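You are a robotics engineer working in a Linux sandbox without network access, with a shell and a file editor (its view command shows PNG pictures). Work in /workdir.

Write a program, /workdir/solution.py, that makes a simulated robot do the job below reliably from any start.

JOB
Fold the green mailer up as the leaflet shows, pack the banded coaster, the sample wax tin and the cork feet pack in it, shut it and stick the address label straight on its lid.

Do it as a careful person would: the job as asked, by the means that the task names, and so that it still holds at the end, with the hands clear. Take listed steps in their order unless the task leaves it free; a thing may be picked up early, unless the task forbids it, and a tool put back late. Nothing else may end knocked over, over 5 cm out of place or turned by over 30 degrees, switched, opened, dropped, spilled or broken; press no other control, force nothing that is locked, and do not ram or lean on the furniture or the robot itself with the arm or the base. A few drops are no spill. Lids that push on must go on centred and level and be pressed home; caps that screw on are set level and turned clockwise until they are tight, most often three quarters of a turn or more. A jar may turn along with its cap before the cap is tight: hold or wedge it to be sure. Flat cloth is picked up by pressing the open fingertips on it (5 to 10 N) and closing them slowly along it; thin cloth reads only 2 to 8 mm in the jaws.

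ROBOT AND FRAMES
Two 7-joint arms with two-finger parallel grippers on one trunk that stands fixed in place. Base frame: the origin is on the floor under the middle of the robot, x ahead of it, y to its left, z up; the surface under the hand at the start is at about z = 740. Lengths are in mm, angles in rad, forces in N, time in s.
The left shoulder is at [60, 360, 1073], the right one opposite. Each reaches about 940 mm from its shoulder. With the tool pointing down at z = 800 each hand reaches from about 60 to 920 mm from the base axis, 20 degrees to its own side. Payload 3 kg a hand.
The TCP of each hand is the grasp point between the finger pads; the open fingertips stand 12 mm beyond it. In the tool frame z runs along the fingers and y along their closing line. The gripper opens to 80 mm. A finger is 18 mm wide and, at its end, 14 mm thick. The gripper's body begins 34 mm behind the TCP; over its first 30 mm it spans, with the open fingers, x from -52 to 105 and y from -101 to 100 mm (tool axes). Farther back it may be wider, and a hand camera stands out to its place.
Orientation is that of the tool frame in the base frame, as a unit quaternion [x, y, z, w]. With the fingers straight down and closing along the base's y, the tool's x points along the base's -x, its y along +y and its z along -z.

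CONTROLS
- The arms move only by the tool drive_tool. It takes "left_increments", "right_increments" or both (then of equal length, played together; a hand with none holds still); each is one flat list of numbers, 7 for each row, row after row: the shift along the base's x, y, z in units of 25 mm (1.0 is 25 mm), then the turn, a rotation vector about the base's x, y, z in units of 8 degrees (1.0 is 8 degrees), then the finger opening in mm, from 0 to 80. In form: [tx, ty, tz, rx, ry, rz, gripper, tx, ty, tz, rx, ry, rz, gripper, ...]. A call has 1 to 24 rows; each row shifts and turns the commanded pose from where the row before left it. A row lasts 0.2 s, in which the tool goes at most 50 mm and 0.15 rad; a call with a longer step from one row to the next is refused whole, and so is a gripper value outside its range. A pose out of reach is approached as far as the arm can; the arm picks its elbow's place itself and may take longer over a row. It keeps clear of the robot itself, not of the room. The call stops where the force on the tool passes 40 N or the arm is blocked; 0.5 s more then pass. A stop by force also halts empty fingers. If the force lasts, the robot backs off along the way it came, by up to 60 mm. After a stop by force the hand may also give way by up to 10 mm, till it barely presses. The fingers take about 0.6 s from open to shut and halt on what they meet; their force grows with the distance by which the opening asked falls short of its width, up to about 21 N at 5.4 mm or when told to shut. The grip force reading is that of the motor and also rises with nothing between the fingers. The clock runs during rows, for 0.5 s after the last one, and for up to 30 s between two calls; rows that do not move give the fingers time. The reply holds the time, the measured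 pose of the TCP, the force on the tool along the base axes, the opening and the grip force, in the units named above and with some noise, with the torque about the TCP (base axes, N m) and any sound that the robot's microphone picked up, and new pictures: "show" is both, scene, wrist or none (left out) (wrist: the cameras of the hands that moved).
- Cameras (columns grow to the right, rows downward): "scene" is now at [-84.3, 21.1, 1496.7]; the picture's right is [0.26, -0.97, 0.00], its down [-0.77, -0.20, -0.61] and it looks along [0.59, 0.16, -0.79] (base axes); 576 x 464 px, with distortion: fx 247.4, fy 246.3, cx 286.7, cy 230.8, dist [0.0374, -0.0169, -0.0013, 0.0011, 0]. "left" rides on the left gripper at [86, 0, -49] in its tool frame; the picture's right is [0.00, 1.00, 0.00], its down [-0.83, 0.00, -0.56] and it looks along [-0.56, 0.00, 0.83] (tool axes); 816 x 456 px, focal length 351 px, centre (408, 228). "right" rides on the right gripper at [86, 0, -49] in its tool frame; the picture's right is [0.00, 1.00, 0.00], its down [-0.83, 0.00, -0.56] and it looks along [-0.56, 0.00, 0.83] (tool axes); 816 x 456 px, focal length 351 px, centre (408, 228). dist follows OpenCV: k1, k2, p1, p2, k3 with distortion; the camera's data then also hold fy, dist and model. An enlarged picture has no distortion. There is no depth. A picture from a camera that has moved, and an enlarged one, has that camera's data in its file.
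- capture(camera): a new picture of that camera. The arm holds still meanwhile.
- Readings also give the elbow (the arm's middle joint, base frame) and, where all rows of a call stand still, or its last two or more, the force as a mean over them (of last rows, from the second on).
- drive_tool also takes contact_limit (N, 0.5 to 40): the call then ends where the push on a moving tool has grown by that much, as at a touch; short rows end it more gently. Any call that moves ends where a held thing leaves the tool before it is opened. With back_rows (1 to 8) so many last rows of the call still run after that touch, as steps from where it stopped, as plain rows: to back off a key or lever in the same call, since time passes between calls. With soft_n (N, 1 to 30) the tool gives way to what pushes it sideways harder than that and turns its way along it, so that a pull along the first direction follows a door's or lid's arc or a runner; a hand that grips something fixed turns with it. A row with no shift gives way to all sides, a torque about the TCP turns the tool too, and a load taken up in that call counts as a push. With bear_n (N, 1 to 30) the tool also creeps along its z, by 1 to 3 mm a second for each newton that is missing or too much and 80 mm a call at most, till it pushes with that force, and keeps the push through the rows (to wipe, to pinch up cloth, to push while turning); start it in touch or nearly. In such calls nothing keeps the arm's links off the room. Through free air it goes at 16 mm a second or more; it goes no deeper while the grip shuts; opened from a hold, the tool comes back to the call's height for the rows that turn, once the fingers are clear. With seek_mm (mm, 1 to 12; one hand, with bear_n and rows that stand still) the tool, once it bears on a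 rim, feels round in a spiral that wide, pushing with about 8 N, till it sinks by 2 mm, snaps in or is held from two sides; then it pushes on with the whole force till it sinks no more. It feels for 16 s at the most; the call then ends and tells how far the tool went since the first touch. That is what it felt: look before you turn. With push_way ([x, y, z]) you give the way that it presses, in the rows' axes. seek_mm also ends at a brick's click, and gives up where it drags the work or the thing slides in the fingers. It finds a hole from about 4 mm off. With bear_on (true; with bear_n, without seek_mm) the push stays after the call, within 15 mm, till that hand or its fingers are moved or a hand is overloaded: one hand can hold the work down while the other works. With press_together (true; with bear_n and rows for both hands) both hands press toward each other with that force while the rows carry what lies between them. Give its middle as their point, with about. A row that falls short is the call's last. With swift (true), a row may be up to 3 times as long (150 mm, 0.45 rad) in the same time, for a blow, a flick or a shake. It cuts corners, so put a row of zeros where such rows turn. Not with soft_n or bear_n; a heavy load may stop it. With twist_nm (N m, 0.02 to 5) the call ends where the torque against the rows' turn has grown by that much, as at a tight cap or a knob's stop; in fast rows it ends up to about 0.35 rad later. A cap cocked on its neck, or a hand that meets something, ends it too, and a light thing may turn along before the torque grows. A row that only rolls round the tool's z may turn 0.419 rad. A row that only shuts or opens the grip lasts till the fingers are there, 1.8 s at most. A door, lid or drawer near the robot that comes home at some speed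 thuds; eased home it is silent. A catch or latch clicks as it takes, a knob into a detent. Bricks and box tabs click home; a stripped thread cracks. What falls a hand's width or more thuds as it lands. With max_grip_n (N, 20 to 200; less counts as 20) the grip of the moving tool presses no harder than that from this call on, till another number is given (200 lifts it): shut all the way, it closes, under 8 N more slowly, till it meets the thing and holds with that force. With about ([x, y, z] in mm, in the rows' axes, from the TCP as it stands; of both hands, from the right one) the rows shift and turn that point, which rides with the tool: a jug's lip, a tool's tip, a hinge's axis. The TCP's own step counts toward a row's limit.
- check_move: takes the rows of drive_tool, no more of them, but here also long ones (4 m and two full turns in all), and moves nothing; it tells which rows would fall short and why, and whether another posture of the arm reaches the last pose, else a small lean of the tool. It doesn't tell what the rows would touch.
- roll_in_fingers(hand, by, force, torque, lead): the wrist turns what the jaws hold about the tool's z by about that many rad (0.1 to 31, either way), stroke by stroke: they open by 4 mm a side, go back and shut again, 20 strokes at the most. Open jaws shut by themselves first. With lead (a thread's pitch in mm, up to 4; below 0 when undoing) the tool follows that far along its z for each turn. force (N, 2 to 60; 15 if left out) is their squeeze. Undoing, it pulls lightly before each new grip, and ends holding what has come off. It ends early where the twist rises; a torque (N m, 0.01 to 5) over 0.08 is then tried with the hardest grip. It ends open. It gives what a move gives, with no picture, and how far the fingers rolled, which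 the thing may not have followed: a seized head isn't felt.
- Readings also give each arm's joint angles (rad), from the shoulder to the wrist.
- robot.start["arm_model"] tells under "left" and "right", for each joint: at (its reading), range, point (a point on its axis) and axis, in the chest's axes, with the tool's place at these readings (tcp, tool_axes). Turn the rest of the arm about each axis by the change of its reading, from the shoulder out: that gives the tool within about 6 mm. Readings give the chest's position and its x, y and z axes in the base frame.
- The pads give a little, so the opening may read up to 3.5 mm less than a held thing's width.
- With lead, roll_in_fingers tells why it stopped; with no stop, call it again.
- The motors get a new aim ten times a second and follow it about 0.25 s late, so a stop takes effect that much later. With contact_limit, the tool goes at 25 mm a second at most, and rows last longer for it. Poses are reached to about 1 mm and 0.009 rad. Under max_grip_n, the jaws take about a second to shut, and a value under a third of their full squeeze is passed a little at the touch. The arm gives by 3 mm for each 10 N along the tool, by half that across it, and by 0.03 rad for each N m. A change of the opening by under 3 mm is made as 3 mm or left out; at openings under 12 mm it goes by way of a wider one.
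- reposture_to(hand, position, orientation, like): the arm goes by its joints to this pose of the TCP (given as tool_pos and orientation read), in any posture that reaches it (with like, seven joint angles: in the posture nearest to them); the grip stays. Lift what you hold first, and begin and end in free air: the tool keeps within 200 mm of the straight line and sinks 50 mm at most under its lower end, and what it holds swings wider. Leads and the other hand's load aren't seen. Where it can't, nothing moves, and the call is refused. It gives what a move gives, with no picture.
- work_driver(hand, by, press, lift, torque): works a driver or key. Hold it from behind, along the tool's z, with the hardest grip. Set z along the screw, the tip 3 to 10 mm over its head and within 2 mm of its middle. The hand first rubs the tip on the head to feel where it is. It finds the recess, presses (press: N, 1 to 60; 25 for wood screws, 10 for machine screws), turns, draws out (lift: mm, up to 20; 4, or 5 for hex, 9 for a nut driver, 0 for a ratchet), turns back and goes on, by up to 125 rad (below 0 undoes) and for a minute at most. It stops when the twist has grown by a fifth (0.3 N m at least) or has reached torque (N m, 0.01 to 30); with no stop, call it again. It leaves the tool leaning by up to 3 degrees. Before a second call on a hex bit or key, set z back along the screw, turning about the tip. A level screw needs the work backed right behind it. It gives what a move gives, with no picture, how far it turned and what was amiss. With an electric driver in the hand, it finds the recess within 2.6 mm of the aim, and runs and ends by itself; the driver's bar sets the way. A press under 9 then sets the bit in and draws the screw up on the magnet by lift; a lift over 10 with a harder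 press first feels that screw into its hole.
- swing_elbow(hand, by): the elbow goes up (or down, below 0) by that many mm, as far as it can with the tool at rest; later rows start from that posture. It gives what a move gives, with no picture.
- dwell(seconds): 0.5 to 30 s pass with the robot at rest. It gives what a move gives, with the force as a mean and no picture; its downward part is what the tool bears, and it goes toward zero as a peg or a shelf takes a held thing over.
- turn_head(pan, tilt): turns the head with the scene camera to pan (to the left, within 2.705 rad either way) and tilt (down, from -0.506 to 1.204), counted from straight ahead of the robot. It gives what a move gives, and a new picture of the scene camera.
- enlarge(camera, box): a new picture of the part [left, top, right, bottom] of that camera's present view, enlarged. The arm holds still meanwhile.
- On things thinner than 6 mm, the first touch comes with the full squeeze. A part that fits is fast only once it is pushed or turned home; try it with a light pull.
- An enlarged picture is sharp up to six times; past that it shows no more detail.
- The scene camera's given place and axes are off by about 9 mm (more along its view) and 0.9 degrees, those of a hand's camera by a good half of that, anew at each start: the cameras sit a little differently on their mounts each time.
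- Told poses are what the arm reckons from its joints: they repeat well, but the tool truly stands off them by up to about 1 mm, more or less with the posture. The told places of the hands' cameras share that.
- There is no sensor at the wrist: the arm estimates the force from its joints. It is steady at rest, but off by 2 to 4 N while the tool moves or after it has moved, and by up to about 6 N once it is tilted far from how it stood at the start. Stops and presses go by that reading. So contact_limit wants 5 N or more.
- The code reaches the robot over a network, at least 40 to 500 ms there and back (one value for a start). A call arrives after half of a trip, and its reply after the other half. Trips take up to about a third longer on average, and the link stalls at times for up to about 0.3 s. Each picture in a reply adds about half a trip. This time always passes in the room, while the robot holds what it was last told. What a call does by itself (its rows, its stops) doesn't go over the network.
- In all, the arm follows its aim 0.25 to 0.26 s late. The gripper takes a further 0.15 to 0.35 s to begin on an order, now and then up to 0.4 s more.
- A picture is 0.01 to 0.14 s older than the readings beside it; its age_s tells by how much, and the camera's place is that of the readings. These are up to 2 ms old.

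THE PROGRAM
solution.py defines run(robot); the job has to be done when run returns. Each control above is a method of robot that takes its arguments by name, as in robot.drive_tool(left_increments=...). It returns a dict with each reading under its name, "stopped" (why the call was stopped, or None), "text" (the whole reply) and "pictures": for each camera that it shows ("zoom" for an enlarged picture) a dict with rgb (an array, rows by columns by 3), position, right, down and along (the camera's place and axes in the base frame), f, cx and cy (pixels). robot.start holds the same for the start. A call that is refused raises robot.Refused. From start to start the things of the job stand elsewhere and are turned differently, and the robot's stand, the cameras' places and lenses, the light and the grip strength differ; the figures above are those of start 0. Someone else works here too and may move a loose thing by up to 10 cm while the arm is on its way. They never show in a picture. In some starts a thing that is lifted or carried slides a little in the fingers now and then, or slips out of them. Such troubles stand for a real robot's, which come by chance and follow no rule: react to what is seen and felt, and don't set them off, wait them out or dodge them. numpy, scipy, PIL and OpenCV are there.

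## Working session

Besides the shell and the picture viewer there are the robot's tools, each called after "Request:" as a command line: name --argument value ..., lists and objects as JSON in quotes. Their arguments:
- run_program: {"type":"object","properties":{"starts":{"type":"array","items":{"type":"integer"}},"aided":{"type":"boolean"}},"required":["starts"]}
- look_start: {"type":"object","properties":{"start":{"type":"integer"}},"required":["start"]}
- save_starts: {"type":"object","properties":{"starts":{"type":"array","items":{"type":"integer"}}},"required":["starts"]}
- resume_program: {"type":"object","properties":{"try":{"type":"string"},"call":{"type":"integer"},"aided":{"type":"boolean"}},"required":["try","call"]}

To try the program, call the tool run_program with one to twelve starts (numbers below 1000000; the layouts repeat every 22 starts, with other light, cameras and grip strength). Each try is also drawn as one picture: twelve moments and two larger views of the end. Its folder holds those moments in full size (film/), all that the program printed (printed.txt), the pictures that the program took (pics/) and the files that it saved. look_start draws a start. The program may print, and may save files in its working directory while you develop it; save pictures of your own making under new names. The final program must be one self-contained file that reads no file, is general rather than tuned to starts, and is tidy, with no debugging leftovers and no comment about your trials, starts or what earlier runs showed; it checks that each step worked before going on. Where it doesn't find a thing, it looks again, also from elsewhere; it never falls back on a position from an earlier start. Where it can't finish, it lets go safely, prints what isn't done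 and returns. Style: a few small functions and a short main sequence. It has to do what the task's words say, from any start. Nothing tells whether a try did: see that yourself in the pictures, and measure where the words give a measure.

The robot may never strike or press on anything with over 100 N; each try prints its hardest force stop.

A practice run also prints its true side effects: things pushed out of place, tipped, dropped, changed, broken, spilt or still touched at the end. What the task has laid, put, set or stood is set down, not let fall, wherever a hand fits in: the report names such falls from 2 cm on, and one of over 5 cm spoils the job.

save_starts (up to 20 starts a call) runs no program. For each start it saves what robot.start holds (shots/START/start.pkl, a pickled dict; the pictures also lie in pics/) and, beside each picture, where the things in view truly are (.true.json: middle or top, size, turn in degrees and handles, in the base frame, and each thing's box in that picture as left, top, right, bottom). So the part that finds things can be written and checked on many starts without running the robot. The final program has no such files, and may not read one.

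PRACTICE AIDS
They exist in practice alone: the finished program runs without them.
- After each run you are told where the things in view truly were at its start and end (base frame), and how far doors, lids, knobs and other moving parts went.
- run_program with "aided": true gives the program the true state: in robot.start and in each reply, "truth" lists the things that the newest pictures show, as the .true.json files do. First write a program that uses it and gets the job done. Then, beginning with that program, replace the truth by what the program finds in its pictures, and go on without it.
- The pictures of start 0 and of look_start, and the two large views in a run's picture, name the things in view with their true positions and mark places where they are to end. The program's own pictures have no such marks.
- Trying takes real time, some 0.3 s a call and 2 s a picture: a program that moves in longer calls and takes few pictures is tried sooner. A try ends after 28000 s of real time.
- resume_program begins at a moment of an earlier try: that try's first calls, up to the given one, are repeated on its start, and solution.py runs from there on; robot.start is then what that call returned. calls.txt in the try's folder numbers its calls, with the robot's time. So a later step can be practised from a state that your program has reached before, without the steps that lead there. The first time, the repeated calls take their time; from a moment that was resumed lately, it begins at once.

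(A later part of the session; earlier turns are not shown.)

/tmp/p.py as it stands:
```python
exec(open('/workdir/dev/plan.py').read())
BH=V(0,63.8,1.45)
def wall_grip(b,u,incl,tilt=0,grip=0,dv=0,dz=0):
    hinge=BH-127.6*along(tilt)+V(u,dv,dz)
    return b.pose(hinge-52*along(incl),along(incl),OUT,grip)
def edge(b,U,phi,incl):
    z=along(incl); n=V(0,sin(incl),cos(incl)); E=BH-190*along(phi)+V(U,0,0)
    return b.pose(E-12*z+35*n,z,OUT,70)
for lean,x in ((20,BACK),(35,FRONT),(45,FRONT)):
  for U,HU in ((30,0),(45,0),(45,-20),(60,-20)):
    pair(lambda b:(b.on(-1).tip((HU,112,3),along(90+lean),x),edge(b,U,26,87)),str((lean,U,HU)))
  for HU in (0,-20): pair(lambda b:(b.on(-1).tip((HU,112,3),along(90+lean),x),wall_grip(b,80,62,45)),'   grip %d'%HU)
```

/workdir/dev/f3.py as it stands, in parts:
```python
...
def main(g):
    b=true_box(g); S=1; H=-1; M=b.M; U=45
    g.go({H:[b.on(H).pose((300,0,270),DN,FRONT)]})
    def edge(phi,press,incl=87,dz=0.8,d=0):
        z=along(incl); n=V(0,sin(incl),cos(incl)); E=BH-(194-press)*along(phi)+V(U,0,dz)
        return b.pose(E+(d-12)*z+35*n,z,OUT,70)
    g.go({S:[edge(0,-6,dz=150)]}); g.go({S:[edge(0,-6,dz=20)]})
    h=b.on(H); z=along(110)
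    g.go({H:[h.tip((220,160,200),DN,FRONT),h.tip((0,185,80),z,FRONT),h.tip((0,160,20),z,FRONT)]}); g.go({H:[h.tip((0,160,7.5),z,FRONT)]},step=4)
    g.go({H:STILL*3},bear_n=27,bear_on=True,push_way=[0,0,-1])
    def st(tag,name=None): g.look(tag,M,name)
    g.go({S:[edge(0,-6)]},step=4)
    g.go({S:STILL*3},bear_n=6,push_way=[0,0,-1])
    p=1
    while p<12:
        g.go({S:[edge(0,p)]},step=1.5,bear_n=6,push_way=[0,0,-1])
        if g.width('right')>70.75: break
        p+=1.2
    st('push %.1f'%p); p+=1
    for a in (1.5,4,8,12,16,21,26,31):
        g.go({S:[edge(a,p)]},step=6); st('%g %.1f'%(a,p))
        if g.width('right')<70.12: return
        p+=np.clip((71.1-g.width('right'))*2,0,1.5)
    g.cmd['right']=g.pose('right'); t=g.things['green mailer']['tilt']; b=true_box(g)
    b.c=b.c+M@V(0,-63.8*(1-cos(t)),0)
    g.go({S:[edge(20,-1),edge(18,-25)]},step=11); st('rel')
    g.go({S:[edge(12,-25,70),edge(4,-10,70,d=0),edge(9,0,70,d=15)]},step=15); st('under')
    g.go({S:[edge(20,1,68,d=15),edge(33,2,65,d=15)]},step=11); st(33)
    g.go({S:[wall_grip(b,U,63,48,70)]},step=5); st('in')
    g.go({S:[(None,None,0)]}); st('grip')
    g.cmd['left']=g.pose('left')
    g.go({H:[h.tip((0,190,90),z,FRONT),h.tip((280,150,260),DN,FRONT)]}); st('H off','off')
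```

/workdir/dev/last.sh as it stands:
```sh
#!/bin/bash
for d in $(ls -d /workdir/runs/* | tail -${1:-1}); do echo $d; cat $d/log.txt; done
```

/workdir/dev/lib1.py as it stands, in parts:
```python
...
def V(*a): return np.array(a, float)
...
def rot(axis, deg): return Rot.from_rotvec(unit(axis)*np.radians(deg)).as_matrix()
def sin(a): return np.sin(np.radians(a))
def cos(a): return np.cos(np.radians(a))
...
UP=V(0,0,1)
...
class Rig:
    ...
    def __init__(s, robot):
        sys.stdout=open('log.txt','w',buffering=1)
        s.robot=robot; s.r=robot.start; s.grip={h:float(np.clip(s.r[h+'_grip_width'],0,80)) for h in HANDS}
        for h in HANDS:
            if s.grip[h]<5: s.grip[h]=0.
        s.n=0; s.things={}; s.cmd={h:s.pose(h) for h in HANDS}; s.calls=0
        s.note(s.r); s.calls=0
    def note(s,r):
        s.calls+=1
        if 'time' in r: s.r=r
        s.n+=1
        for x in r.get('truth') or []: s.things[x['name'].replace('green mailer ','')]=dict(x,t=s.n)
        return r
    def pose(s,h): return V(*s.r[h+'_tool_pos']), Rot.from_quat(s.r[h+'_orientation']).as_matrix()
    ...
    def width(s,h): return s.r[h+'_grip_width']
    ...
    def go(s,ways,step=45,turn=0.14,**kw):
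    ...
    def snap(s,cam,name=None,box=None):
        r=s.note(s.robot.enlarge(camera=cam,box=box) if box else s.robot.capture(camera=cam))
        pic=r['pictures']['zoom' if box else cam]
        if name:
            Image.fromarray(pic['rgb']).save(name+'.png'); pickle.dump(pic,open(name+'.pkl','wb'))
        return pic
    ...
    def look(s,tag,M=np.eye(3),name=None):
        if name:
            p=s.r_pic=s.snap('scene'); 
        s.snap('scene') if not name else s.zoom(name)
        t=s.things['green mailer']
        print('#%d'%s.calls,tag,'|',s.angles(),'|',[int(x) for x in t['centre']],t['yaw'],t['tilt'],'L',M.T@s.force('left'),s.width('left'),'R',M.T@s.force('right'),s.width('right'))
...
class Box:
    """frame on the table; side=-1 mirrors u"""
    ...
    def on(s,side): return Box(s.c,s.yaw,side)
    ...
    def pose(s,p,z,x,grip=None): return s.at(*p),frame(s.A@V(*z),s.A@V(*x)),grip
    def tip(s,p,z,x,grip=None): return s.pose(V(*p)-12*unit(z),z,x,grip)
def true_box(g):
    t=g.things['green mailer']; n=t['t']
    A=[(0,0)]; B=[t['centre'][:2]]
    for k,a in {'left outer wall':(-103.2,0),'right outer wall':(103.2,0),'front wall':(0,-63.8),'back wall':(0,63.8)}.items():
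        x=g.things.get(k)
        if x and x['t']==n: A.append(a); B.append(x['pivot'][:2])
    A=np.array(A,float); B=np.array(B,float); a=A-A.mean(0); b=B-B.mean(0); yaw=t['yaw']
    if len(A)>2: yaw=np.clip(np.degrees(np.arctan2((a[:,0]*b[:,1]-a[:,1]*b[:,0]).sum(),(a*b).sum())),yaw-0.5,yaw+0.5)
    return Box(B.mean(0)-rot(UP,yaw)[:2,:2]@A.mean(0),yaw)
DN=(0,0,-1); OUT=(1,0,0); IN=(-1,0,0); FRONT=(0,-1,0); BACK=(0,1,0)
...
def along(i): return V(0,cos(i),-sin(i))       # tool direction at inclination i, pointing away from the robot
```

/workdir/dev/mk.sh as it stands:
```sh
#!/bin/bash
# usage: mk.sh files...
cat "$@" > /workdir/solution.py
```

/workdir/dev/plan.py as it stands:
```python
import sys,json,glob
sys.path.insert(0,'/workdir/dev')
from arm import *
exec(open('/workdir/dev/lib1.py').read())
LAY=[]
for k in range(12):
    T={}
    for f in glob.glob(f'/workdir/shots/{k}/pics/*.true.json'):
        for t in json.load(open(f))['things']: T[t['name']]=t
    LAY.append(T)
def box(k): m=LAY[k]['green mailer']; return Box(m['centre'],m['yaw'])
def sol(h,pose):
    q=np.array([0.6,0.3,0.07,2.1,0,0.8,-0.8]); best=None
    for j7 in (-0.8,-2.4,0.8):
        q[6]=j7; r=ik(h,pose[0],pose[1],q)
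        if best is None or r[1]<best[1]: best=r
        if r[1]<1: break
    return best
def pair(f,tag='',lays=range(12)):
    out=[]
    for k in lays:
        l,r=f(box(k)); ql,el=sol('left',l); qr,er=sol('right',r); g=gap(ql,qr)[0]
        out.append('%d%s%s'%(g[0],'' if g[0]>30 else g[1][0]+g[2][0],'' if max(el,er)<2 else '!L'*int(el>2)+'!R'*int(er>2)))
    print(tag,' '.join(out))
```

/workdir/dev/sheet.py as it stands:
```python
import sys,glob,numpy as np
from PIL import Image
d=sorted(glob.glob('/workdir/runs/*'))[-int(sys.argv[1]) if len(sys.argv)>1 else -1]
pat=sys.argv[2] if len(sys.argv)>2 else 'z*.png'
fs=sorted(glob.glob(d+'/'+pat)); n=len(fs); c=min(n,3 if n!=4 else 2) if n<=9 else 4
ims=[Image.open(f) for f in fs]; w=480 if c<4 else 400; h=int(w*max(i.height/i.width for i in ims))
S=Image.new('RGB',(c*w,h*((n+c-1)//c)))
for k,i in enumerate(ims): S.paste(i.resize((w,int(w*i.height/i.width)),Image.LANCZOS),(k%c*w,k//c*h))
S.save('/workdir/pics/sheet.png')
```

```bash
cd /workdir; dev/last.sh 1
```

```text
/workdir/runs/031_start1
#15 push 7.0 |  | [413, 84, 742] -99.0 0 L [-2.2 -2.9 26.6] 80.0 R [  1.8 -10.5   4.9] 71.0
#17 1.5 8.0 |  | [414, 83, 743] -99.0 1 L [-1.2 -0.4 25.6] 80.0 R [  1.7 -10.1   0.9] 71.0
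#19 4 8.2 | BW=2 L=1 | [414, 83, 746] -99.0 3 L [-0.4 -0.7 26.2] 80.0 R [ 0.9 -8.  -0.6] 71.0
#21 8 8.4 | BW=4 L=3 | [415, 83, 751] -99.0 6 L [-0.3 -0.8 27.6] 80.0 R [-1.2 -9.4  1.2] 71.0
#23 12 8.6 | BW=6 FW=2 L=3 | [415, 83, 755] -99.0 9 L [-0.3 -0.5 27.2] 80.0 R [  0.4 -11.5  -0.1] 71.2
#25 16 8.6 | BW=8 FW=4 L=4 | [416, 83, 759] -99.0 12 L [-0.3 -0.1 27. ] 80.0 R [  2.3 -10.    2.4] 71.4
#27 21 8.6 | BW=11 FW=7 L=4 | [417, 83, 764] -99.0 16 L [-0.3 -0.  27.3] 80.0 R [  3.1 -14.5   3.2] 71.6
#29 26 8.6 | BW=15 FW=11 L=4 | [418, 83, 768] -99.0 19 L [-0.1  0.2 27. ] 80.0 R [  1.1 -13.3   4.5] 71.5
#31 31 8.6 | BW=25 FW=12 | [421, 82, 769] -99.0 25 L [-0.3  0.2 26.8] 80.0 R [  4.3 -12.9   5.2] 71.4
#33 rel | BW=3 FW=1 | [415, 83, 745] -99.0 3 L [ 0.3  0.5 26.4] 80.0 R [0.3 0.7 0.8] 70.0
#35 under | BW=3 | [415, 83, 744] -99.0 3 L [-0.  -0.5 27.7] 80.0 R [ 0.7 -3.2  1.7] 70.0
#37 33 | BW=3 | [415, 83, 745] -99.0 3 L [-0.4 -0.3 27.4] 80.0 R [ 1.4 -1.5  1. ] 70.0
#39 in | BW=3 | [415, 83, 745] -99.0 3 L [ 0.1 -0.4 27.9] 80.0 R [ 2.2 -1.3 -0.2] 70.0
#41 grip | BW=3 | [415, 83, 745] -99.0 3 L [-0.2 -0.3 27.7] 80.0 R [ 2.2 -0.4 -0.7] 0.0
SHORT left [ -5.1   0.6 -13.3] 1 [ 0.1  0.1 -0.   2.2  0.   0.9 -0.1]
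#44 H off | BW=3 | [414, 83, 742] -99.0 0 L [-0.   0.2  0.5] 80.0 R [-0.6 -1.   1.9] 0.0
```

```bash
cd /workdir; python - <<'E'
s=open('/tmp/p.py').read()
s=s[:s.index('for lean')]+'''
for phi,inc in ((35,87),(45,87),(45,80)):
 for lean,yaw,v,HU in ((20,0,160,0),(20,0,200,0),(20,35,170,0),(30,45,150,0),(35,90,170,20)):
  for U in (45,):
    Q=rot(UP,-yaw)
    pair(lambda b:(b.on(-1).tip((HU,v,3),Q@along(90+lean),Q@V(*FRONT)if yaw<80 else Q@V(*BACK)),edge(b,U,phi,inc)),str((phi,inc,lean,yaw,v,HU)))
'''
exec(s)
E
```

```text
(35, 87, 20, 0, 160, 0) 49 33 8bl 56 49 59 19bl 51 51 49 54 53
(35, 87, 20, 0, 200, 0) 87 48 23bl 91 86 90!L 17el 87 87 86 79!L 86!L
(35, 87, 20, 35, 170, 0) 58 55 32 62 58 66 40 57 58 57 62 61
(35, 87, 30, 45, 150, 0) 80 82 58 76 80 79 59 76 75 78 77 76
(35, 87, 35, 90, 170, 20) 88 88 82 80 88 69 71 87 76 88 70 72
(45, 87, 20, 0, 160, 0) 21wb 12bl -8bl 30wb 21wb 34 -3bl 24wb 24wb 22wb 28wb 27wb
(45, 87, 20, 0, 200, 0) 60 35 6bl 65 60 66!L 20el 61 61 60 54!L 61!L
(45, 87, 20, 35, 170, 0) 32 35 17bl 39 32 45 19bl 33 34 31 39 38
(45, 87, 30, 45, 150, 0) 55 57 44 53 55 59 45 52 52 53 56 54
(45, 87, 35, 90, 170, 20) 74 72 62 60 75 54 63 71 57 74 54 55
(45, 80, 20, 0, 160, 0) 31 34 11bl 38 31 42 22el 33 33 31 36 35
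(45, 80, 20, 0, 200, 0) 70 33 25bl 75 70 74!L -2el 71 66 70 62!L 68!L
(45, 80, 20, 35, 170, 0) 41 45 37 47 41 52 33 41 42 40 47 45
(45, 80, 30, 45, 150, 0) 64 66 62 61 63 66 39 60 60 62 63 62
(45, 80, 35, 90, 170, 20) 81 80 69 67 82 60 63 78 63 81 60 61
```

```bash
cd /workdir; python - <<'E'
s=open('dev/f3.py').read()
s=s.replace("h=b.on(H); z=along(110)","h=b.on(H); z=rot(UP,-45)@along(120); x=V(-1,-1,0)")
s=s.replace("h.tip((0,185,80),z,FRONT),h.tip((0,160,20),z,FRONT)]}); g.go({H:[h.tip((0,160,7.5),z,FRONT)]},step=4)","h.tip((20,170,80),z,x),h.tip((0,150,20),z,x)]}); g.go({H:[h.tip((0,150,9),z,x)]},step=4)")
s=s.replace("(1.5,4,8,12,16,21,26,31)","(1.5,5,10,16,22,28,34,40,45)")
s=s.replace("p+=np.clip((71.1-g.width('right'))*2,0,1.5)","p+=np.clip((71.0-g.width('right'))*2,-1,1.5)")
i=s.index("    g.go({S:[edge(20,-1)")
s=s[:i]+'''    for a in (38,30,25):
        g.go({S:[edge(a,p-4)]},step=11); st(a)
    g.go({S:[edge(25,-25)]},step=11); st('rel','rel')
'''
s=s.replace("g.cmd['right']=g.pose('right'); t=g.things['green mailer']['tilt']; b=true_box(g)\n    b.c=b.c+M@V(0,-63.8*(1-cos(t)),0)\n","pass\n")
open('dev/f3.py','w').write(s)
E
dev/mk.sh dev/lib1.py dev/f3.py
```

```text
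(no output)
```

Request:
run_program --starts '[1]' --aided true

```text
start 1: the program ran to its end; ended at 35 s after 40 calls; force stops 0; side effects: pk box back is still touched; pk box lid is still touched; picture: runs/032_start1/film.png
truly, at the start (base frame, mm): green mailer middle [410.0, 85.0, 741.0], turned -99.0 degrees; banded coaster middle [322.0, 318.0, 791.0], turned -90.0 degrees; green mailer inside top [414.0, 84.0, 743.0], turned -99.0 degrees; sample wax tin middle [341.0, 425.0, 748.0], turned -175.0 degrees; cork feet pack middle [503.0, 432.0, 748.0], turned 126.0 degrees; address label middle [426.0, -325.0, 815.0], turned -77.0 degrees; green mailer left inner wall middle [443.0, 292.0, 741.0], turned to 0.0 degrees (shut 90.0, open 0.0); green mailer left wall top middle [437.0, 257.0, 741.0], turned to 0.0 degrees (shut 90.0, open 0.0); coaster stand middle [322.0, 318.0, 748.0], turned -80.0 degrees; green mailer tuck flap middle [693.0, 40.0, 741.0], turned to -0.0 degrees (shut 90.0, open 0.0); green mailer right lid wing middle [584.0, -61.0, 741.0], turned to 0.0 degrees (shut 90.0, open 0.0); green mailer left outer wall middle [432.0, 220.0, 741.0], turned to 0.0 degrees (shut 90.0, open 0.0); green mailer lid middle [601.0, 55.0, 741.0], turned to -0.0 degrees (shut 90.0, open 0.0); green mailer left front ear middle [335.0, 227.0, 741.0], turned to -0.0 degrees (shut 90.0, open 0.0); green mailer left back ear middle [525.0, 197.0, 741.0], turned to 0.0 degrees (shut 90.0, open 0.0); mailer leaflet middle [650.0, -335.0, 873.0], turned -94.0 degrees
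truly, at the end (base frame, mm): green mailer middle [413.0, 84.0, 751.0], turned -99.0 degrees; banded coaster middle [322.0, 318.0, 791.0], turned -90.0 degrees; green mailer inside top [417.0, 83.0, 752.0], turned -99.0 degrees; sample wax tin middle [341.0, 425.0, 748.0], turned -175.0 degrees; cork feet pack middle [503.0, 432.0, 748.0], turned 126.0 degrees; address label middle [426.0, -325.0, 815.0], turned -77.0 degrees; green mailer lid middle [604.0, 54.0, 741.0], turned to 0.2 degrees (shut 90.0, open 0.0); green mailer back wall middle [509.0, 69.0, 742.0], turned to 8.2 degrees (shut 90.0, open 0.0); green mailer front wall middle [318.0, 98.0, 765.0], turned to 0.7 degrees (shut 90.0, open 0.0); green mailer right front ear middle [300.0, -29.0, 765.0], turned to 0.0 degrees (shut 90.0, open 0.0); green mailer left lid wing middle [623.0, 170.0, 742.0], turned to 0.3 degrees (shut 90.0, open 0.0); green mailer right lid wing middle [587.0, -62.0, 742.0], turned to 0.2 degrees (shut 90.0, open 0.0); green mailer tuck flap middle [695.0, 40.0, 741.0], turned to 0.0 degrees (shut 90.0, open 0.0); green mailer left back ear middle [527.0, 196.0, 742.0], turned to 0.1 degrees (shut 90.0, open 0.0); green mailer right back ear middle [488.0, -58.0, 742.0], turned to 0.1 degrees (shut 90.0, open 0.0); green mailer right outer wall middle [392.0, -52.0, 751.0], turned to 0.0 degrees (shut 90.0, open 0.0)
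truly, parts that move: green mailer left inner wall turns from 90 (shut) to 0 (open) degrees: 0 at the start, 0 to 0 on the way, 0 at the end; green mailer left wall top turns from 90 (shut) to 0 (open) degrees: 0 at the start, 0 to 0 on the way, 0 at the end; green mailer tuck flap turns from 90 (shut) to 0 (open) degrees: -0 at the start, -0 to -0 on the way, 0 at the end; green mailer right lid wing turns from 90 (shut) to 0 (open) degrees: 0 at the start, 0 to 0.2 on the way, 0.2 at the end; green mailer left outer wall turns from 90 (shut) to 0 (open) degrees: 0 at the start, 0 to 0 on the way, 0 at the end; green mailer lid turns from 90 (shut) to 0 (open) degrees: -0 at the start, -0 to 1.9 on the way, 0.2 at the end; green mailer left front ear turns from 90 (shut) to 0 (open) degrees: -0 at the start, -0 to -0 on the way, 0 at the end; green mailer left back ear turns from 90 (shut) to 0 (open) degrees: 0 at the start, 0 to 0.1 on the way, 0.1 at the end
```

```bash
cd /workdir; dev/last.sh 1
```

```text
/workdir/runs/032_start1
#13 push 4.6 |  | [411, 85, 742] -99.0 0 L [-1.3 -7.2 26.4] 80.0 R [ 1.2 -7.5  5.9] 70.8
#15 1.5 5.6 | BW=1 | [412, 84, 742] -99.0 1 L [ 0.4 -4.  25.3] 80.0 R [ 2.7 -6.3  2.1] 70.6
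#17 5 6.4 | BW=4 FW=1 | [413, 84, 746] -99.0 4 L [ 0.3 -3.3 25.5] 80.0 R [ 1.5 -5.4 -0.1] 70.9
#19 10 6.6 | BW=8 FW=3 | [413, 84, 751] -99.0 8 L [ 0.4 -3.1 25.8] 80.0 R [ 2.7 -9.1  1.6] 71.0
#21 16 6.6 | BW=12 FW=6 L=1 | [414, 84, 757] -99.0 13 L [ 0.6 -2.8 25.5] 80.0 R [ -0.3 -10.    1.9] 71.1
#23 22 6.4 | BW=16 FW=8 L=2 | [416, 83, 763] -99.0 18 L [ 0.7 -2.8 25.8] 80.0 R [ 2.2 -9.8  2.7] 71.2
#25 28 6.0 | BW=23 FW=9 | [418, 83, 768] -99.0 24 L [ 0.4 -2.8 25.6] 80.0 R [ 1.9 -9.7  2.1] 71.0
#27 34 6.0 | BW=29 FW=9 | [421, 83, 774] -99.0 30 L [ 0.6 -2.4 25.4] 80.0 R [ 4.  -9.6  4.9] 71.1
#29 40 5.8 | BW=35 FW=9 | [425, 82, 779] -99.0 35 L [ 0.3 -2.7 26. ] 80.0 R [  3.3 -10.2   5.9] 71.1
#31 45 5.6 | BW=40 FW=9 | [428, 82, 783] -99.0 40 L [-0.1 -3.  27.5] 80.0 R [  2.4 -11.    8.2] 71.1
#33 38 | BW=8 | [413, 84, 751] -99.0 8 L [ 0.  -3.3 28.3] 80.0 R [-0.1 -1.1  3.9] 70.0
#35 30 | BW=8 | [413, 84, 751] -99.0 8 L [ 0.2 -2.8 25.8] 80.0 R [1.4 0.2 1.4] 70.0
#37 25 | BW=8 | [413, 84, 751] -99.0 8 L [ 0.3 -3.  26.3] 80.0 R [ 0.4 -0.7  2.5] 70.0
#40 rel | BW=8 | [413, 84, 751] -99.0 8 L [ 0.2 -2.5 25.5] 80.0 R [0.4 1.4 2.6] 70.0
```

```bash
cd /workdir; python - <<'E'
s=open('dev/lib1.py').read()
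s=s.replace("s.robot=robot; s.r=robot.start;","s.robot=robot; s.r=robot.start if 'time' in robot.start else robot.dwell(seconds=0.5);")
s=s.replace("s.note(s.r); s.calls=0","s.note(s.r); s.calls=0\n        if s.r['time']>0: s.snap('scene'); s.calls=1+('time' not in robot.start)")
s=s.replace("    return Box(B.mean(0)-rot(UP,yaw)[:2,:2]@A.mean(0),yaw)","    if t['tilt']>2: return Box(V(*t['centre'])-rot(UP,yaw)[:,1]*63.8*(1-cos(t['tilt'])),yaw)\n    return Box(B.mean(0)-rot(UP,yaw)[:2,:2]@A.mean(0),yaw)")
open('dev/lib1.py','w').write(s)
E
cat > dev/g1.py <<'E'
FH=V(0,-63.8,1.45); BH=V(0,63.8,1.45)
def wall_grip(b,u,incl,tilt=0,grip=0,dv=0,dz=0):
    hinge=BH-127.6*along(tilt)+V(u,dv,dz)
    return b.pose(hinge-59*along(incl),along(incl),OUT,grip)
def main(g):
    b=true_box(g); S=1; H=-1; M=b.M; U=45
    def edge(phi,press,incl=87,dz=0,d=0,o=70):
        z=along(incl); n=V(0,sin(incl),cos(incl)); E=BH-(194-press)*along(phi)+V(U,0,dz)
        return b.pose(E+(d-12)*z+o/2*n,z,OUT,o)
    h=b.on(H); z=rot(UP,-45)@along(120); x=V(-1,-1,0)
    def st(tag,name=None): g.look(tag,M,name)
    g.go({S:[edge(16,-25,70),edge(8,-20,70,d=19),edge(8,-3,70,d=19)]},step=15); st('under')
    g.go({S:[edge(a,a/15,70-a/6,d=19) for a in (15,25,35,45)]},step=11); st(45)
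    g.go({S:[edge(45,3,60,d=19,o=40)]},step=5); st('o40')
    g.go({S:[wall_grip(b,U,58,47,40)]},step=5); st('in')
    g.go({S:[(None,None,0)]}); st('grip','grip'); print(g.r['right_grasp_force'])
    g.go({H:[h.tip((20,170,80),z,x),h.tip((280,150,260),DN,FRONT)]}); st('H off','off')
    for t in (55,65,75,85,95,105):
        g.go({S:[wall_grip(b,U,t+11,t,dv=-(t-47)*0.8,dz=-1.5)]},step=11); st(t,'t%d'%t if t in (75,105) else None); print('   ',M.T@V(*g.r['right_moment'])*100)
E
dev/mk.sh dev/lib1.py dev/g1.py; tail -4 runs/032_start1/calls.txt | cut -c1-200
```

```text
37 33.6 s capture
38 34.8 s drive_tool
39 34.9 s capture
40 35.0 s enlarge
```

Request:
resume_program --try "032_start1" --call 38 --aided true

```text
start 1: the program ran to its end; ended at 56 s after 29 calls; force stops 0; side effects: pk box front is still touched; picture: runs/033_start1/film.png
truly, at the start (base frame, mm): green mailer middle [410.0, 85.0, 741.0], turned -99.0 degrees; banded coaster middle [322.0, 318.0, 791.0], turned -90.0 degrees; green mailer inside top [414.0, 84.0, 743.0], turned -99.0 degrees; sample wax tin middle [341.0, 425.0, 748.0], turned -175.0 degrees; cork feet pack middle [503.0, 432.0, 748.0], turned 126.0 degrees; address label middle [426.0, -325.0, 815.0], turned -77.0 degrees; green mailer left inner wall middle [443.0, 292.0, 741.0], turned to 0.0 degrees (shut 90.0, open 0.0); green mailer left wall top middle [437.0, 257.0, 741.0], turned to 0.0 degrees (shut 90.0, open 0.0); coaster stand middle [322.0, 318.0, 748.0], turned -80.0 degrees; green mailer tuck flap middle [693.0, 40.0, 741.0], turned to -0.0 degrees (shut 90.0, open 0.0); green mailer right lid wing middle [584.0, -61.0, 741.0], turned to 0.0 degrees (shut 90.0, open 0.0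); green mailer left outer wall middle [432.0, 220.0, 741.0], turned to 0.0 degrees (shut 90.0, open 0.0); green mailer lid middle [601.0, 55.0, 741.0], turned to -0.0 degrees (shut 90.0, open 0.0); green mailer left front ear middle [335.0, 227.0, 741.0], turned to -0.0 degrees (shut 90.0, open 0.0); green mailer left back ear middle [525.0, 197.0, 741.0], turned to 0.0 degrees (shut 90.0, open 0.0); mailer leaflet middle [650.0, -335.0, 873.0], turned -94.0 degrees
truly, at the end (base frame, mm): green mailer middle [476.0, 74.0, 805.0], turned -98.0 degrees; banded coaster middle [322.0, 318.0, 791.0], turned -90.0 degrees; green mailer inside top [478.0, 74.0, 801.0], turned -98.0 degrees; sample wax tin middle [341.0, 425.0, 748.0], turned -175.0 degrees; cork feet pack middle [503.0, 432.0, 748.0], turned 126.0 degrees; address label middle [426.0, -325.0, 815.0], turned -77.0 degrees; green mailer front wall middle [479.0, 74.0, 898.0], turned to 35.4 degrees (shut 90.0, open 0.0); green mailer right front ear middle [459.0, -53.0, 897.0], turned to -0.0 degrees (shut 90.0, open 0.0); green mailer right outer wall middle [456.0, -61.0, 805.0], turned to 0.1 degrees (shut 90.0, open 0.0); green mailer right wall top middle [450.0, -98.0, 805.0], turned to -0.0 degrees (shut 90.0, open 0.0); green mailer left front ear middle [497.0, 201.0, 897.0], turned to 0.0 degrees (shut 90.0, open 0.0); green mailer back wall middle [520.0, 68.0, 742.0], turned to 79.7 degrees (shut 90.0, open 0.0); green mailer right back ear middle [500.0, -59.0, 742.0], turned to 0.1 degrees (shut 90.0, open 0.0); green mailer right inner wall middle [445.0, -134.0, 805.0], turned to -0.0 degrees (shut 90.0, open 0.0); green mailer left outer wall middle [496.0, 210.0, 805.0], turned to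 -0.1 degrees (shut 90.0, open 0.0); green mailer lid middle [615.0, 54.0, 742.0], turned to 0.4 degrees (shut 90.0, open 0.0)
truly, parts that move: green mailer left inner wall turns from 90 (shut) to 0 (open) degrees: 0 at the start, 0 to 0 on the way, -0 at the end; green mailer left wall top turns from 90 (shut) to 0 (open) degrees: 0 at the start, 0 to 0 on the way, -0 at the end; green mailer tuck flap turns from 90 (shut) to 0 (open) degrees: -0 at the start, -0 to -0 on the way, 0 at the end; green mailer right lid wing turns from 90 (shut) to 0 (open) degrees: 0 at the start, 0 to 0.2 on the way, 0.2 at the end; green mailer left outer wall turns from 90 (shut) to 0 (open) degrees: 0 at the start, -0.1 to 0 on the way, -0.1 at the end; green mailer lid turns from 90 (shut) to 0 (open) degrees: -0 at the start, -0 to 9.6 on the way, 0.4 at the end; green mailer left front ear turns from 90 (shut) to 0 (open) degrees: -0 at the start, -0 to -0 on the way, 0 at the end; green mailer left back ear turns from 90 (shut) to 0 (open) degrees: 0 at the start, 0 to 0.1 on the way, 0.1 at the end
```

```bash
cd /workdir; dev/last.sh 1; python dev/sheet.py
```

```text
/workdir/runs/033_start1
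#3 under | BW=8 | [413, 84, 751] -99.0 8 L [ 0.1 -3.3 26.7] 80.0 R [ 0.7 -1.4  0.8] 70.0
#5 45 | BW=38 FW=3 L=5 | [430, 81, 791] -99.0 43 L [ 0.5 -2.6 26.5] 79.9 R [-0.4 -3.2  0.2] 70.2
#7 o40 | BW=37 FW=4 L=5 | [430, 81, 791] -99.0 43 L [ 0.5 -2.4 26.3] 79.9 R [-0.8  0.3  1.5] 40.3
#9 in | BW=35 FW=4 L=7 | [430, 81, 793] -99.0 42 L [ 0.4 -2.5 26.7] 79.9 R [ 1.8  0.4 -1.7] 40.2
#12 grip | BW=42 FW=11 L=4 | [432, 81, 792] -99.0 46 L [ 0.2 -2.3 26.3] 79.9 R [ 0.6 -3.1  1.7] 2.5
40.9
SHORT left [ -3.3   1.3 -12.1] 0 [ 0.1  0.1 -0.   2.2  0.   0.9 -0.1]
#15 H off | BW=38 FW=12 L=6 | [435, 81, 794] -99.0 45 L [ 0.7  0.6 -1.1] 80.0 R [0.  0.  1.8] 2.5
#17 55 | BW=40 FW=16 L=8 | [439, 80, 800] -98.0 49 L [-0.3 -0.3 -0.5] 80.0 R [-0.8 -2.8  1. ] 2.5
    [ 61.6 -12.9 -14. ]
#19 65 | BW=44 FW=20 | [446, 78, 807] -99.0 55 L [-0.  -0.4 -0.5] 80.0 R [ 0.8 -1.5  2.6] 2.4
    [39.1  9.  -7. ]
#22 75 | BW=49 FW=25 | [455, 77, 811] -99.0 60 L [ 0.6 -0.3 -0.9] 80.0 R [-0.  -0.5  4.3] 2.5
    [ 12.6  -3.1 -15. ]
#24 85 | BW=57 FW=28 | [462, 76, 812] -99.0 66 L [ 0.3 -0.7 -0.4] 80.0 R [ 1.  -1.8  4. ] 2.5
    [ 35.5  12.5 -21. ]
#26 95 | BW=68 FW=32 | [469, 75, 809] -98.0 73 L [ 0.8 -0.9  0.5] 80.0 R [-0.4 -0.1  3.7] 2.5
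    [33.5  6.1  7. ]
#29 105 | BW=80 FW=35 | [476, 74, 805] -98.0 80 L [ 0.5 -0.  -0.1] 80.0 R [-2.5 -1.8  5.1] 2.5
    [37.6  5.7 35. ]
```

```bash
cd /workdir; sed -n '37,56p' runs/033_start1/calls.txt | tr '\n' ';'
cat > dev/g2.py <<'E'
FH=V(0,-63.8,1.45); BH=V(0,63.8,1.45)
def wall_grip(b,u,incl,tilt=0,grip=0,dv=0,dz=0):
    hinge=BH-127.6*along(tilt)+V(u,dv,dz)
    return b.pose(hinge-59*along(incl),along(incl),OUT,grip)
def main(g):
    b=Box((412,84),-99); S=1; H=-1; M=b.M; U=45
    def st(tag,name=None): g.look(tag,M,name); print('   ',M.T@V(*g.r['right_moment'])*100, 'off',M.T@(g.pose('right')[0]-g.cmd['right'][0]))
    for t in (60,75,90,105,120):
        g.go({S:[wall_grip(b,U,(t-7)+12,t-7,dv=3,dz=-1.5),wall_grip(b,U,t+12,t,dv=3,dz=-1.5)]},step=11,bear_n=9,push_way=[0,0,-1]); st(t,'t%d'%t if t in (90,120) else None)
    g.cmd['right']=g.pose('right')
    for t in (105,90,75,60):
        g.go({S:[wall_grip(b,U,(t+7)+12,t+7,dv=3,dz=0),wall_grip(b,U,t+12,t,dv=3,dz=0)]},step=11); st(t,'t%d'%t if t in (60,) else None)
    for t in (45,30,15,0):
        g.go({S:[wall_grip(b,U,72,t+7,dz=0),wall_grip(b,U,72,t,dz=0)]},step=11); st(t,'t%d'%t if t in (0,) else None)
    for i in (90,105,120,105,90,80,70):
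        g.go({S:[wall_grip(b,U,i,0,dz=-0.5)]},step=11); st('i%d'%i,'i%d'%i if i in (120,) else None)
    g.go({S:[wall_grip(b,U,88,0)]},step=11)
    g.go({S:[(None,None,60)]}); st('open','open')
E
dev/mk.sh dev/lib1.py dev/g2.py
```

```text
37 33.6 s capture;38 34.8 s drive_tool;39 34.9 s capture;40 37.4 s drive_tool;41 37.4 s capture;42 41.1 s drive_tool;43 41.1 s capture;44 42.4 s drive_tool;45 42.5 s capture;46 43.5 s drive_tool;47 43.6 s capture;48 44.8 s drive_tool;49 44.9 s capture;50 45.0 s enlarge;51 47.6 s drive_tool;52 47.6 s capture;53 47.8 s enlarge;54 48.9 s drive_tool;55 49.0 s capture;56 50.2 s drive_tool;
```

Request:
resume_program --try "033_start1" --call 51 --aided true

```text
start 1: the program ran to its end; ended at 84 s after 50 calls; force stops 0; side effects: pk box front is still touched; picture: runs/034_start1/film.png
truly, at the start (base frame, mm): green mailer middle [410.0, 85.0, 741.0], turned -99.0 degrees; banded coaster middle [322.0, 318.0, 791.0], turned -90.0 degrees; green mailer inside top [414.0, 84.0, 743.0], turned -99.0 degrees; sample wax tin middle [341.0, 425.0, 748.0], turned -175.0 degrees; cork feet pack middle [503.0, 432.0, 748.0], turned 126.0 degrees; address label middle [426.0, -325.0, 815.0], turned -77.0 degrees; green mailer left inner wall middle [443.0, 292.0, 741.0], turned to 0.0 degrees (shut 90.0, open 0.0); green mailer left wall top middle [437.0, 257.0, 741.0], turned to 0.0 degrees (shut 90.0, open 0.0); coaster stand middle [322.0, 318.0, 748.0], turned -80.0 degrees; green mailer tuck flap middle [693.0, 40.0, 741.0], turned to -0.0 degrees (shut 90.0, open 0.0); green mailer right lid wing middle [584.0, -61.0, 741.0], turned to 0.0 degrees (shut 90.0, open 0.0); green mailer left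 outer wall middle [432.0, 220.0, 741.0], turned to 0.0 degrees (shut 90.0, open 0.0); green mailer lid middle [601.0, 55.0, 741.0], turned to -0.0 degrees (shut 90.0, open 0.0); green mailer left front ear middle [335.0, 227.0, 741.0], turned to -0.0 degrees (shut 90.0, open 0.0); green mailer left back ear middle [525.0, 197.0, 741.0], turned to 0.0 degrees (shut 90.0, open 0.0); mailer leaflet middle [650.0, -335.0, 873.0], turned -94.0 degrees
truly, at the end (base frame, mm): green mailer middle [412.0, 83.0, 742.0], turned -99.0 degrees; banded coaster middle [322.0, 318.0, 791.0], turned -90.0 degrees; green mailer inside top [416.0, 82.0, 743.0], turned -99.0 degrees; sample wax tin middle [341.0, 425.0, 748.0], turned -175.0 degrees; cork feet pack middle [503.0, 432.0, 748.0], turned 126.0 degrees; address label middle [426.0, -325.0, 815.0], turned -77.0 degrees; green mailer front wall middle [333.0, 95.0, 771.0], turned to 61.6 degrees (shut 90.0, open 0.0); green mailer right front ear middle [314.0, -32.0, 770.0], turned to -0.0 degrees (shut 90.0, open 0.0); green mailer right outer wall middle [391.0, -52.0, 742.0], turned to 0.2 degrees (shut 90.0, open 0.0); green mailer back wall middle [503.0, 69.0, 761.0], turned to 35.0 degrees (shut 90.0, open 0.0); green mailer left front ear middle [354.0, 222.0, 770.0], turned to 0.0 degrees (shut 90.0, open 0.0); green mailer right back ear middle [481.0, -58.0, 760.0], turned to 0.2 degrees (shut 90.0, open 0.0); green mailer right inner wall middle [379.0, -125.0, 742.0], turned to -0.0 degrees (shut 90.0, open 0.0); green mailer left outer wall middle [433.0, 218.0, 742.0], turned to -0.0 degrees (shut 90.0, open 0.0); green mailer left wall top middle [439.0, 255.0, 742.0], turned to 0.0 degrees (shut 90.0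, open 0.0); green mailer left back ear middle [521.0, 196.0, 760.0], turned to 0.1 degrees (shut 90.0, open 0.0)
truly, parts that move: green mailer left inner wall turns from 90 (shut) to 0 (open) degrees: 0 at the start, 0 to 0 on the way, -0 at the end; green mailer left wall top turns from 90 (shut) to 0 (open) degrees: 0 at the start, 0 to 0 on the way, 0 at the end; green mailer tuck flap turns from 90 (shut) to 0 (open) degrees: -0 at the start, -0 to -0 on the way, 0 at the end; green mailer right lid wing turns from 90 (shut) to 0 (open) degrees: 0 at the start, 0 to 0.3 on the way, 0.3 at the end; green mailer left outer wall turns from 90 (shut) to 0 (open) degrees: 0 at the start, -0.1 to 0.2 on the way, -0 at the end; green mailer lid turns from 90 (shut) to 0 (open) degrees: -0 at the start, -0.3 to 7 on the way, -0.3 at the end; green mailer left front ear turns from 90 (shut) to 0 (open) degrees: -0 at the start, -0 to -0 on the way, 0 at the end; green mailer left back ear turns from 90 (shut) to 0 (open) degrees: 0 at the start, 0 to 0.1 on the way, 0.1 at the end
```

```bash
cd /workdir; dev/last.sh 1; python dev/sheet.py
```

```text
/workdir/runs/034_start1
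SHORT right [ -0.    0.5 -15.8] 0 [ 0.8  0.2  0.1  2.4 -0.7  0.5  0.1]
#3 60 | BW=42 FW=25 | [459, 76, 792] -99.0 46 L [-0.3 -0.6 -0.6] 80.0 R [ 0.5 -2.4  2.2] 2.5
    [54.4 20.8  0. ] off [ -0.5  -0.1 -15.8]
SHORT right [ -0.6   0.5 -30. ] 0 [ 0.6  0.3  0.2  2.3 -0.2  0.6 -0.5]
#5 75 | BW=42 FW=41 | [490, 71, 791] -99.0 45 L [-0.9 -0.3 -0.1] 80.0 R [-0.6 -2.6  2.6] 2.4
    [56.4 21.1 -5. ] off [0. 0. 0.]
SHORT right [ -1.6   0.3 -19.3] 1 [ 0.4  0.4  0.3  2.   0.1  0.9 -0.8]
#8 90 | BW=58 FW=45 | [508, 68, 797] -99.0 59 L [-0.6  0.2  0.7] 80.0 R [ 2.7 -8.6 16. ] 2.5
    [-25.   -1.9  12. ] off [0. 0. 0.]
#10 105 | BW=77 FW=41 | [527, 64, 804] -99.0 77 L [-0.8  0.7  0.6] 80.0 R [ 2.3 -5.7 11.8] 2.5
    [ -4.6 -15.9  22. ] off [0.  2.  0.1]
SHORT right [ 2.7 -0.4 16.3] 0 [ 0.3  0.9  0.3  1.2  0.2  1.6 -0.9]
#13 120 | BW=92 FW=40 | [543, 62, 805] -99.0 92 L [-0.3  0.6  1.2] 80.0 R [-0.4 -0.7  9.2] 2.5
    [ -6.  -13.1  43. ] off [0. 0. 0.]
#15 105 | BW=76 FW=42 | [526, 65, 804] -99.0 76 L [-0.5  0.5  0.8] 80.0 R [1.1 0.1 7.4] 2.5
    [ 0.1 37.5 38. ] off [ 0.1 -0.3 -1.8]
#17 90 | BW=67 FW=31 | [499, 69, 808] -99.0 71 L [-0.2 -0.2  0.7] 80.0 R [0.  1.6 2. ] 2.4
    [ 1.2 24.5  1. ] off [-0.1 -1.  -4.5]
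#19 75 | BW=57 FW=25 | [475, 74, 808] -99.0 62 L [ 0.5 -0.2  0.4] 80.0 R [0.  1.2 1.9] 2.4
    [ 1.8 14.5 -7. ] off [-0.3 -0.1 -3.5]
#22 60 | BW=49 FW=20 | [452, 78, 801] -99.0 52 L [ 0.7 -0.1  0.6] 80.0 R [1.6 1.1 1.5] 2.4
    [-11.   24.6   2. ] off [-0.3 -0.7 -3.7]
#24 45 | BW=43 FW=28 | [430, 81, 786] -99.0 44 L [0.8 0.1 0.8] 80.0 R [1.8 2.1 2.9] 2.4
    [-6.7 29.3  7. ] off [ 0.  -0.7 -4. ]
#26 30 | BW=36 FW=42 | [420, 82, 774] -99.0 30 L [0.8 0.  0.9] 80.0 R [1.3 0.9 3.7] 2.4
    [20.2 13.3  4. ] off [-0.3 -0.3 -3.3]
#28 15 | BW=36 FW=57 | [414, 83, 758] -99.0 15 L [ 0.8 -0.2  1.1] 80.0 R [ 0.3 -0.9  4.7] 2.4
    [14.5 -1.8  9. ] off [-0.5 -0.6 -3.5]
#31 0 | BW=36 FW=71 | [412, 83, 742] -99.0 0 L [ 0.8 -0.3  1.5] 80.0 R [-1.1 -0.4  5.2] 2.4
    [ 27.5 -13.9  -7. ] off [-0.5  0.1 -3.3]
#33 i90 | BW=36 FW=89 | [413, 83, 741] -99.0 0 L [ 0.7 -0.4  0.6] 80.0 R [ 2.1 -1.3  5.6] 2.5
    [23.4  5.7  2. ] off [-0.4 -0.5 -2.4]
#35 i105 | BW=36 FW=105 | [413, 83, 741] -99.0 0 L [ 0.1 -0.1  0.3] 80.0 R [ 1.2 -1.2  7.6] 2.5
    [ 35.4 -18.7  -2. ] off [-0.4 -0.7 -2. ]
#38 i120 | BW=36 FW=120 | [413, 82, 741] -99.0 0 L [-0.7  0.2  0.4] 80.0 R [ 1.8 -1.2  8.9] 2.5
    [ 20.9 -23.    8. ] off [-0.1 -0.5 -2.2]
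#40 i105 | BW=36 FW=105 | [413, 83, 742] -99.0 0 L [-0.3  0.2  0.1] 80.0 R [-1.5 -2.2  6.5] 2.5
    [ 18.7 -22.3  12. ] off [-0.7 -0.2 -2.4]
#42 i90 | BW=36 FW=90 | [412, 82, 741] -99.0 0 L [ 0.1 -0.4  0.1] 80.0 R [2.2 0.3 6.5] 2.4
    [-5.7 29.5 -8. ] off [-0.2 -0.4 -2.2]
#44 i80 | BW=35 FW=80 | [412, 82, 742] -99.0 0 L [ 0.1 -0.3  0.2] 80.0 R [-0.   0.3  5.8] 2.4
    [ 22.4 -19.7   0. ] off [-0.2 -0.3 -2.3]
#46 i70 | BW=35 FW=70 | [412, 82, 742] -99.0 0 L [ 0.2 -0.4  0. ] 80.0 R [1.8 1.7 6.6] 2.4
    [  5.2 -13.4  -1. ] off [-0.4 -0.1 -2.2]
#50 open | BW=35 FW=62 | [412, 83, 742] -99.0 0 L [-0.4 -1.2 -0.9] 80.0 R [1.3 0.  1.7] 60.0
    [20.9 27.6 -8. ] off [-0.5 -0.6 -2.5]
```

```bash
cd /workdir; grep -h "OW=" runs/0[01]*/log.txt | cut -c1-90 | awk 'NR%1==0' | tail -25
cat > dev/g3.py <<'E'
FH=V(0,-63.8,1.45); BH=V(0,63.8,1.45)
def wall_grip(b,u,incl,tilt=0,grip=0,dv=0,dz=0):
    hinge=BH-127.6*along(tilt)+V(u,dv,dz)
    return b.pose(hinge-59*along(incl),along(incl),OUT,grip)
def main(g):
    b=true_box(g); S=1; H=-1; M=b.M; U=45
    def fw(): g.snap('scene'); return g.things['front wall']['now'],g.things['back wall']['now']
    def arc(a,c,grip=0): return [wall_grip(b,U,i,0,grip,dz=-2.5) for i in np.linspace(a,c,1+int(abs(c-a)/10+1))[1:]]
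    def fold(to,hold=0,n=1):
        a=fw()[0]; g.go({S:[wall_grip(b,U,a,0,60,dz=-1)]}); g.go({S:[(None,None,0)]})
        for k in range(n):
            g.go({S:arc(a,to)},step=11); top=fw()[0]
            if hold: g.note(g.robot.dwell(seconds=hold))
            g.go({S:arc(to,a+6)},step=11)
        g.go({S:[(None,None,70)]}); r=fw(); g.note(g.robot.dwell(seconds=10))
        print('to',to,top,'hold',hold,'n',n,'rest',r,'10 s later',fw())
    print(fw()); g.note(g.robot.dwell(seconds=30)); print(fw())
    fold(100); fold(120); fold(120,30); fold(120,0,3); fold(135); fold(135,30)
E
dev/mk.sh dev/lib1.py dev/g3.py; tail -4 runs/034_start1/calls.txt
```

```text
    (240.3, 6) ROW=0 [411.0, 88.0, 741.0] -99.0 0 F [ 1.7 -0.2  1.1] L [-0.6 -1.1  1.8] er
    (239.5, 13) ROW=0 [411.0, 88.0, 741.0] -99.0 0 F [0.8 0.5 0.7] L [ 0.  -0.8  1.1] err 
    (237, 22) ROW=0 [411.0, 88.0, 741.0] -99.0 0 F [-0.1 -0.6  2.4] L [-0.2 -0.9  1.5] err
    (231, 34) ROW=0 [411.0, 88.0, 741.0] -99.0 0 F [-1.1 -0.1  0.7] L [-0.3 -1.5  2.3] err
    (218, 46) ROW=0 [411.0, 88.0, 741.0] -99.0 0 F [ 1.2 -0.4  2.2] L [-0.2 -1.2  2.1] err
    (195, 52) ROW=0 [411.0, 88.0, 741.0] -99.0 0 F [ 3.  -1.   2.1] L [ 0.  -0.7  1.1] err
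    (170, 52) ROW=0 [411.0, 88.0, 741.0] -99.0 0 F [ 0.6 -0.6  2. ] L [-0.2 -0.9  1.6] err
    (150, 50) ROW=0 [411.0, 88.0, 741.0] -99.0 0 F [ 0.5 -0.   1.5] L [-0.1 -0.9  2.1] err
    (125, 48) ROW=0 [411.0, 88.0, 741.0] -99.0 0 F [1.2 0.2 1.7] L [-0.1 -0.9  1.5] err [-
    105 ROW=0 [411.0, 88.0, 741.0] -99.0 0 F [ 1.1 -0.9  1.6] L [ 0.1 -0.9  1.9] err [ 0.1
    rel ROW=0 [411.0, 88.0, 741.0] -99.0 0 F [-1.4 -0.3  4.1] L [-0.2 -0.7  1.6] err [-0.4
    10 s ROW=0 [411.0, 88.0, 741.0] -99.0 0 F [-1.2 -0.4  4.1] L [ 0.  -0.9  1.7] err [-0.
    85 ROW=0 [411.0, 88.0, 741.0] -99.0 0 F [ 2.1 -0.4  2.2] L [ 0.  -0.7  1.8] err [-0.7 
    rel ROW=0 [411.0, 88.0, 741.0] -99.0 0 F [-0.7 -0.2  3.5] L [-0.5 -0.8  1.8] err [-0.5
    10 s ROW=0 [411.0, 88.0, 741.0] -99.0 0 F [-0.8 -0.5  3.4] L [-0.2 -0.9  1.8] err [-0.
    70 ROW=0 [411.0, 88.0, 741.0] -99.0 0 F [0.2 0.  1. ] L [-0.3 -0.9  1.2] err [-0.  -0.
    rel ROW=0 [411.0, 88.0, 741.0] -99.0 0 F [-2.1 -0.5  1. ] L [-0.5 -1.   1.9] err [ 1.2
    10 s ROW=0 [411.0, 88.0, 741.0] -99.0 0 F [-2.  -0.5  0.8] L [-0.2 -0.9  1.7] err [ 1.
    (240.3, 6) RIW=0 ROW=1 RWT=0 [410.0, 85.0, 741.0] -99.0 0 F [2.5 1.  0.4] L [-0.2 -3.8
    (239.5, 13) RIW=1 ROW=3 RWT=2 [410.0, 85.0, 741.0] -99.0 0 F [ 1.8  1.2 -0.1] L [-0.5 
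    (237, 22) RIW=4 ROW=4 RWT=5 [411.0, 85.0, 741.0] -99.0 0 F [ 3.8 -0.3  0.8] L [-0.2 -4
    (231, 34) RIW=11 ROW=2 RWT=11 [411.0, 85.0, 741.0] -99.0 0 F [6.9 1.4 4.1] L [-1.  -3.
    (150, 50) RIW=102 ROW=3 [411.0, 88.0, 741.0] -99.0 0 F [ 2.3 -0.3  0. ] L [-2.8 -2.  1
    (125, 48) RIW=123 ROW=8 [411.0, 88.0, 741.0] -99.0 0 F [2.6 0.8 3.2] L [-2.1 -1.3 13.4
    105 RIW=125 ROW=0 [411.0, 88.0, 741.0] -99.0 0 F [ 1.2 -0.6  2.9] L [-2.5 -2.  16.3] e
98 81.5 s drive_tool
99 83.3 s drive_tool
100 83.4 s capture
101 83.5 s enlarge
```

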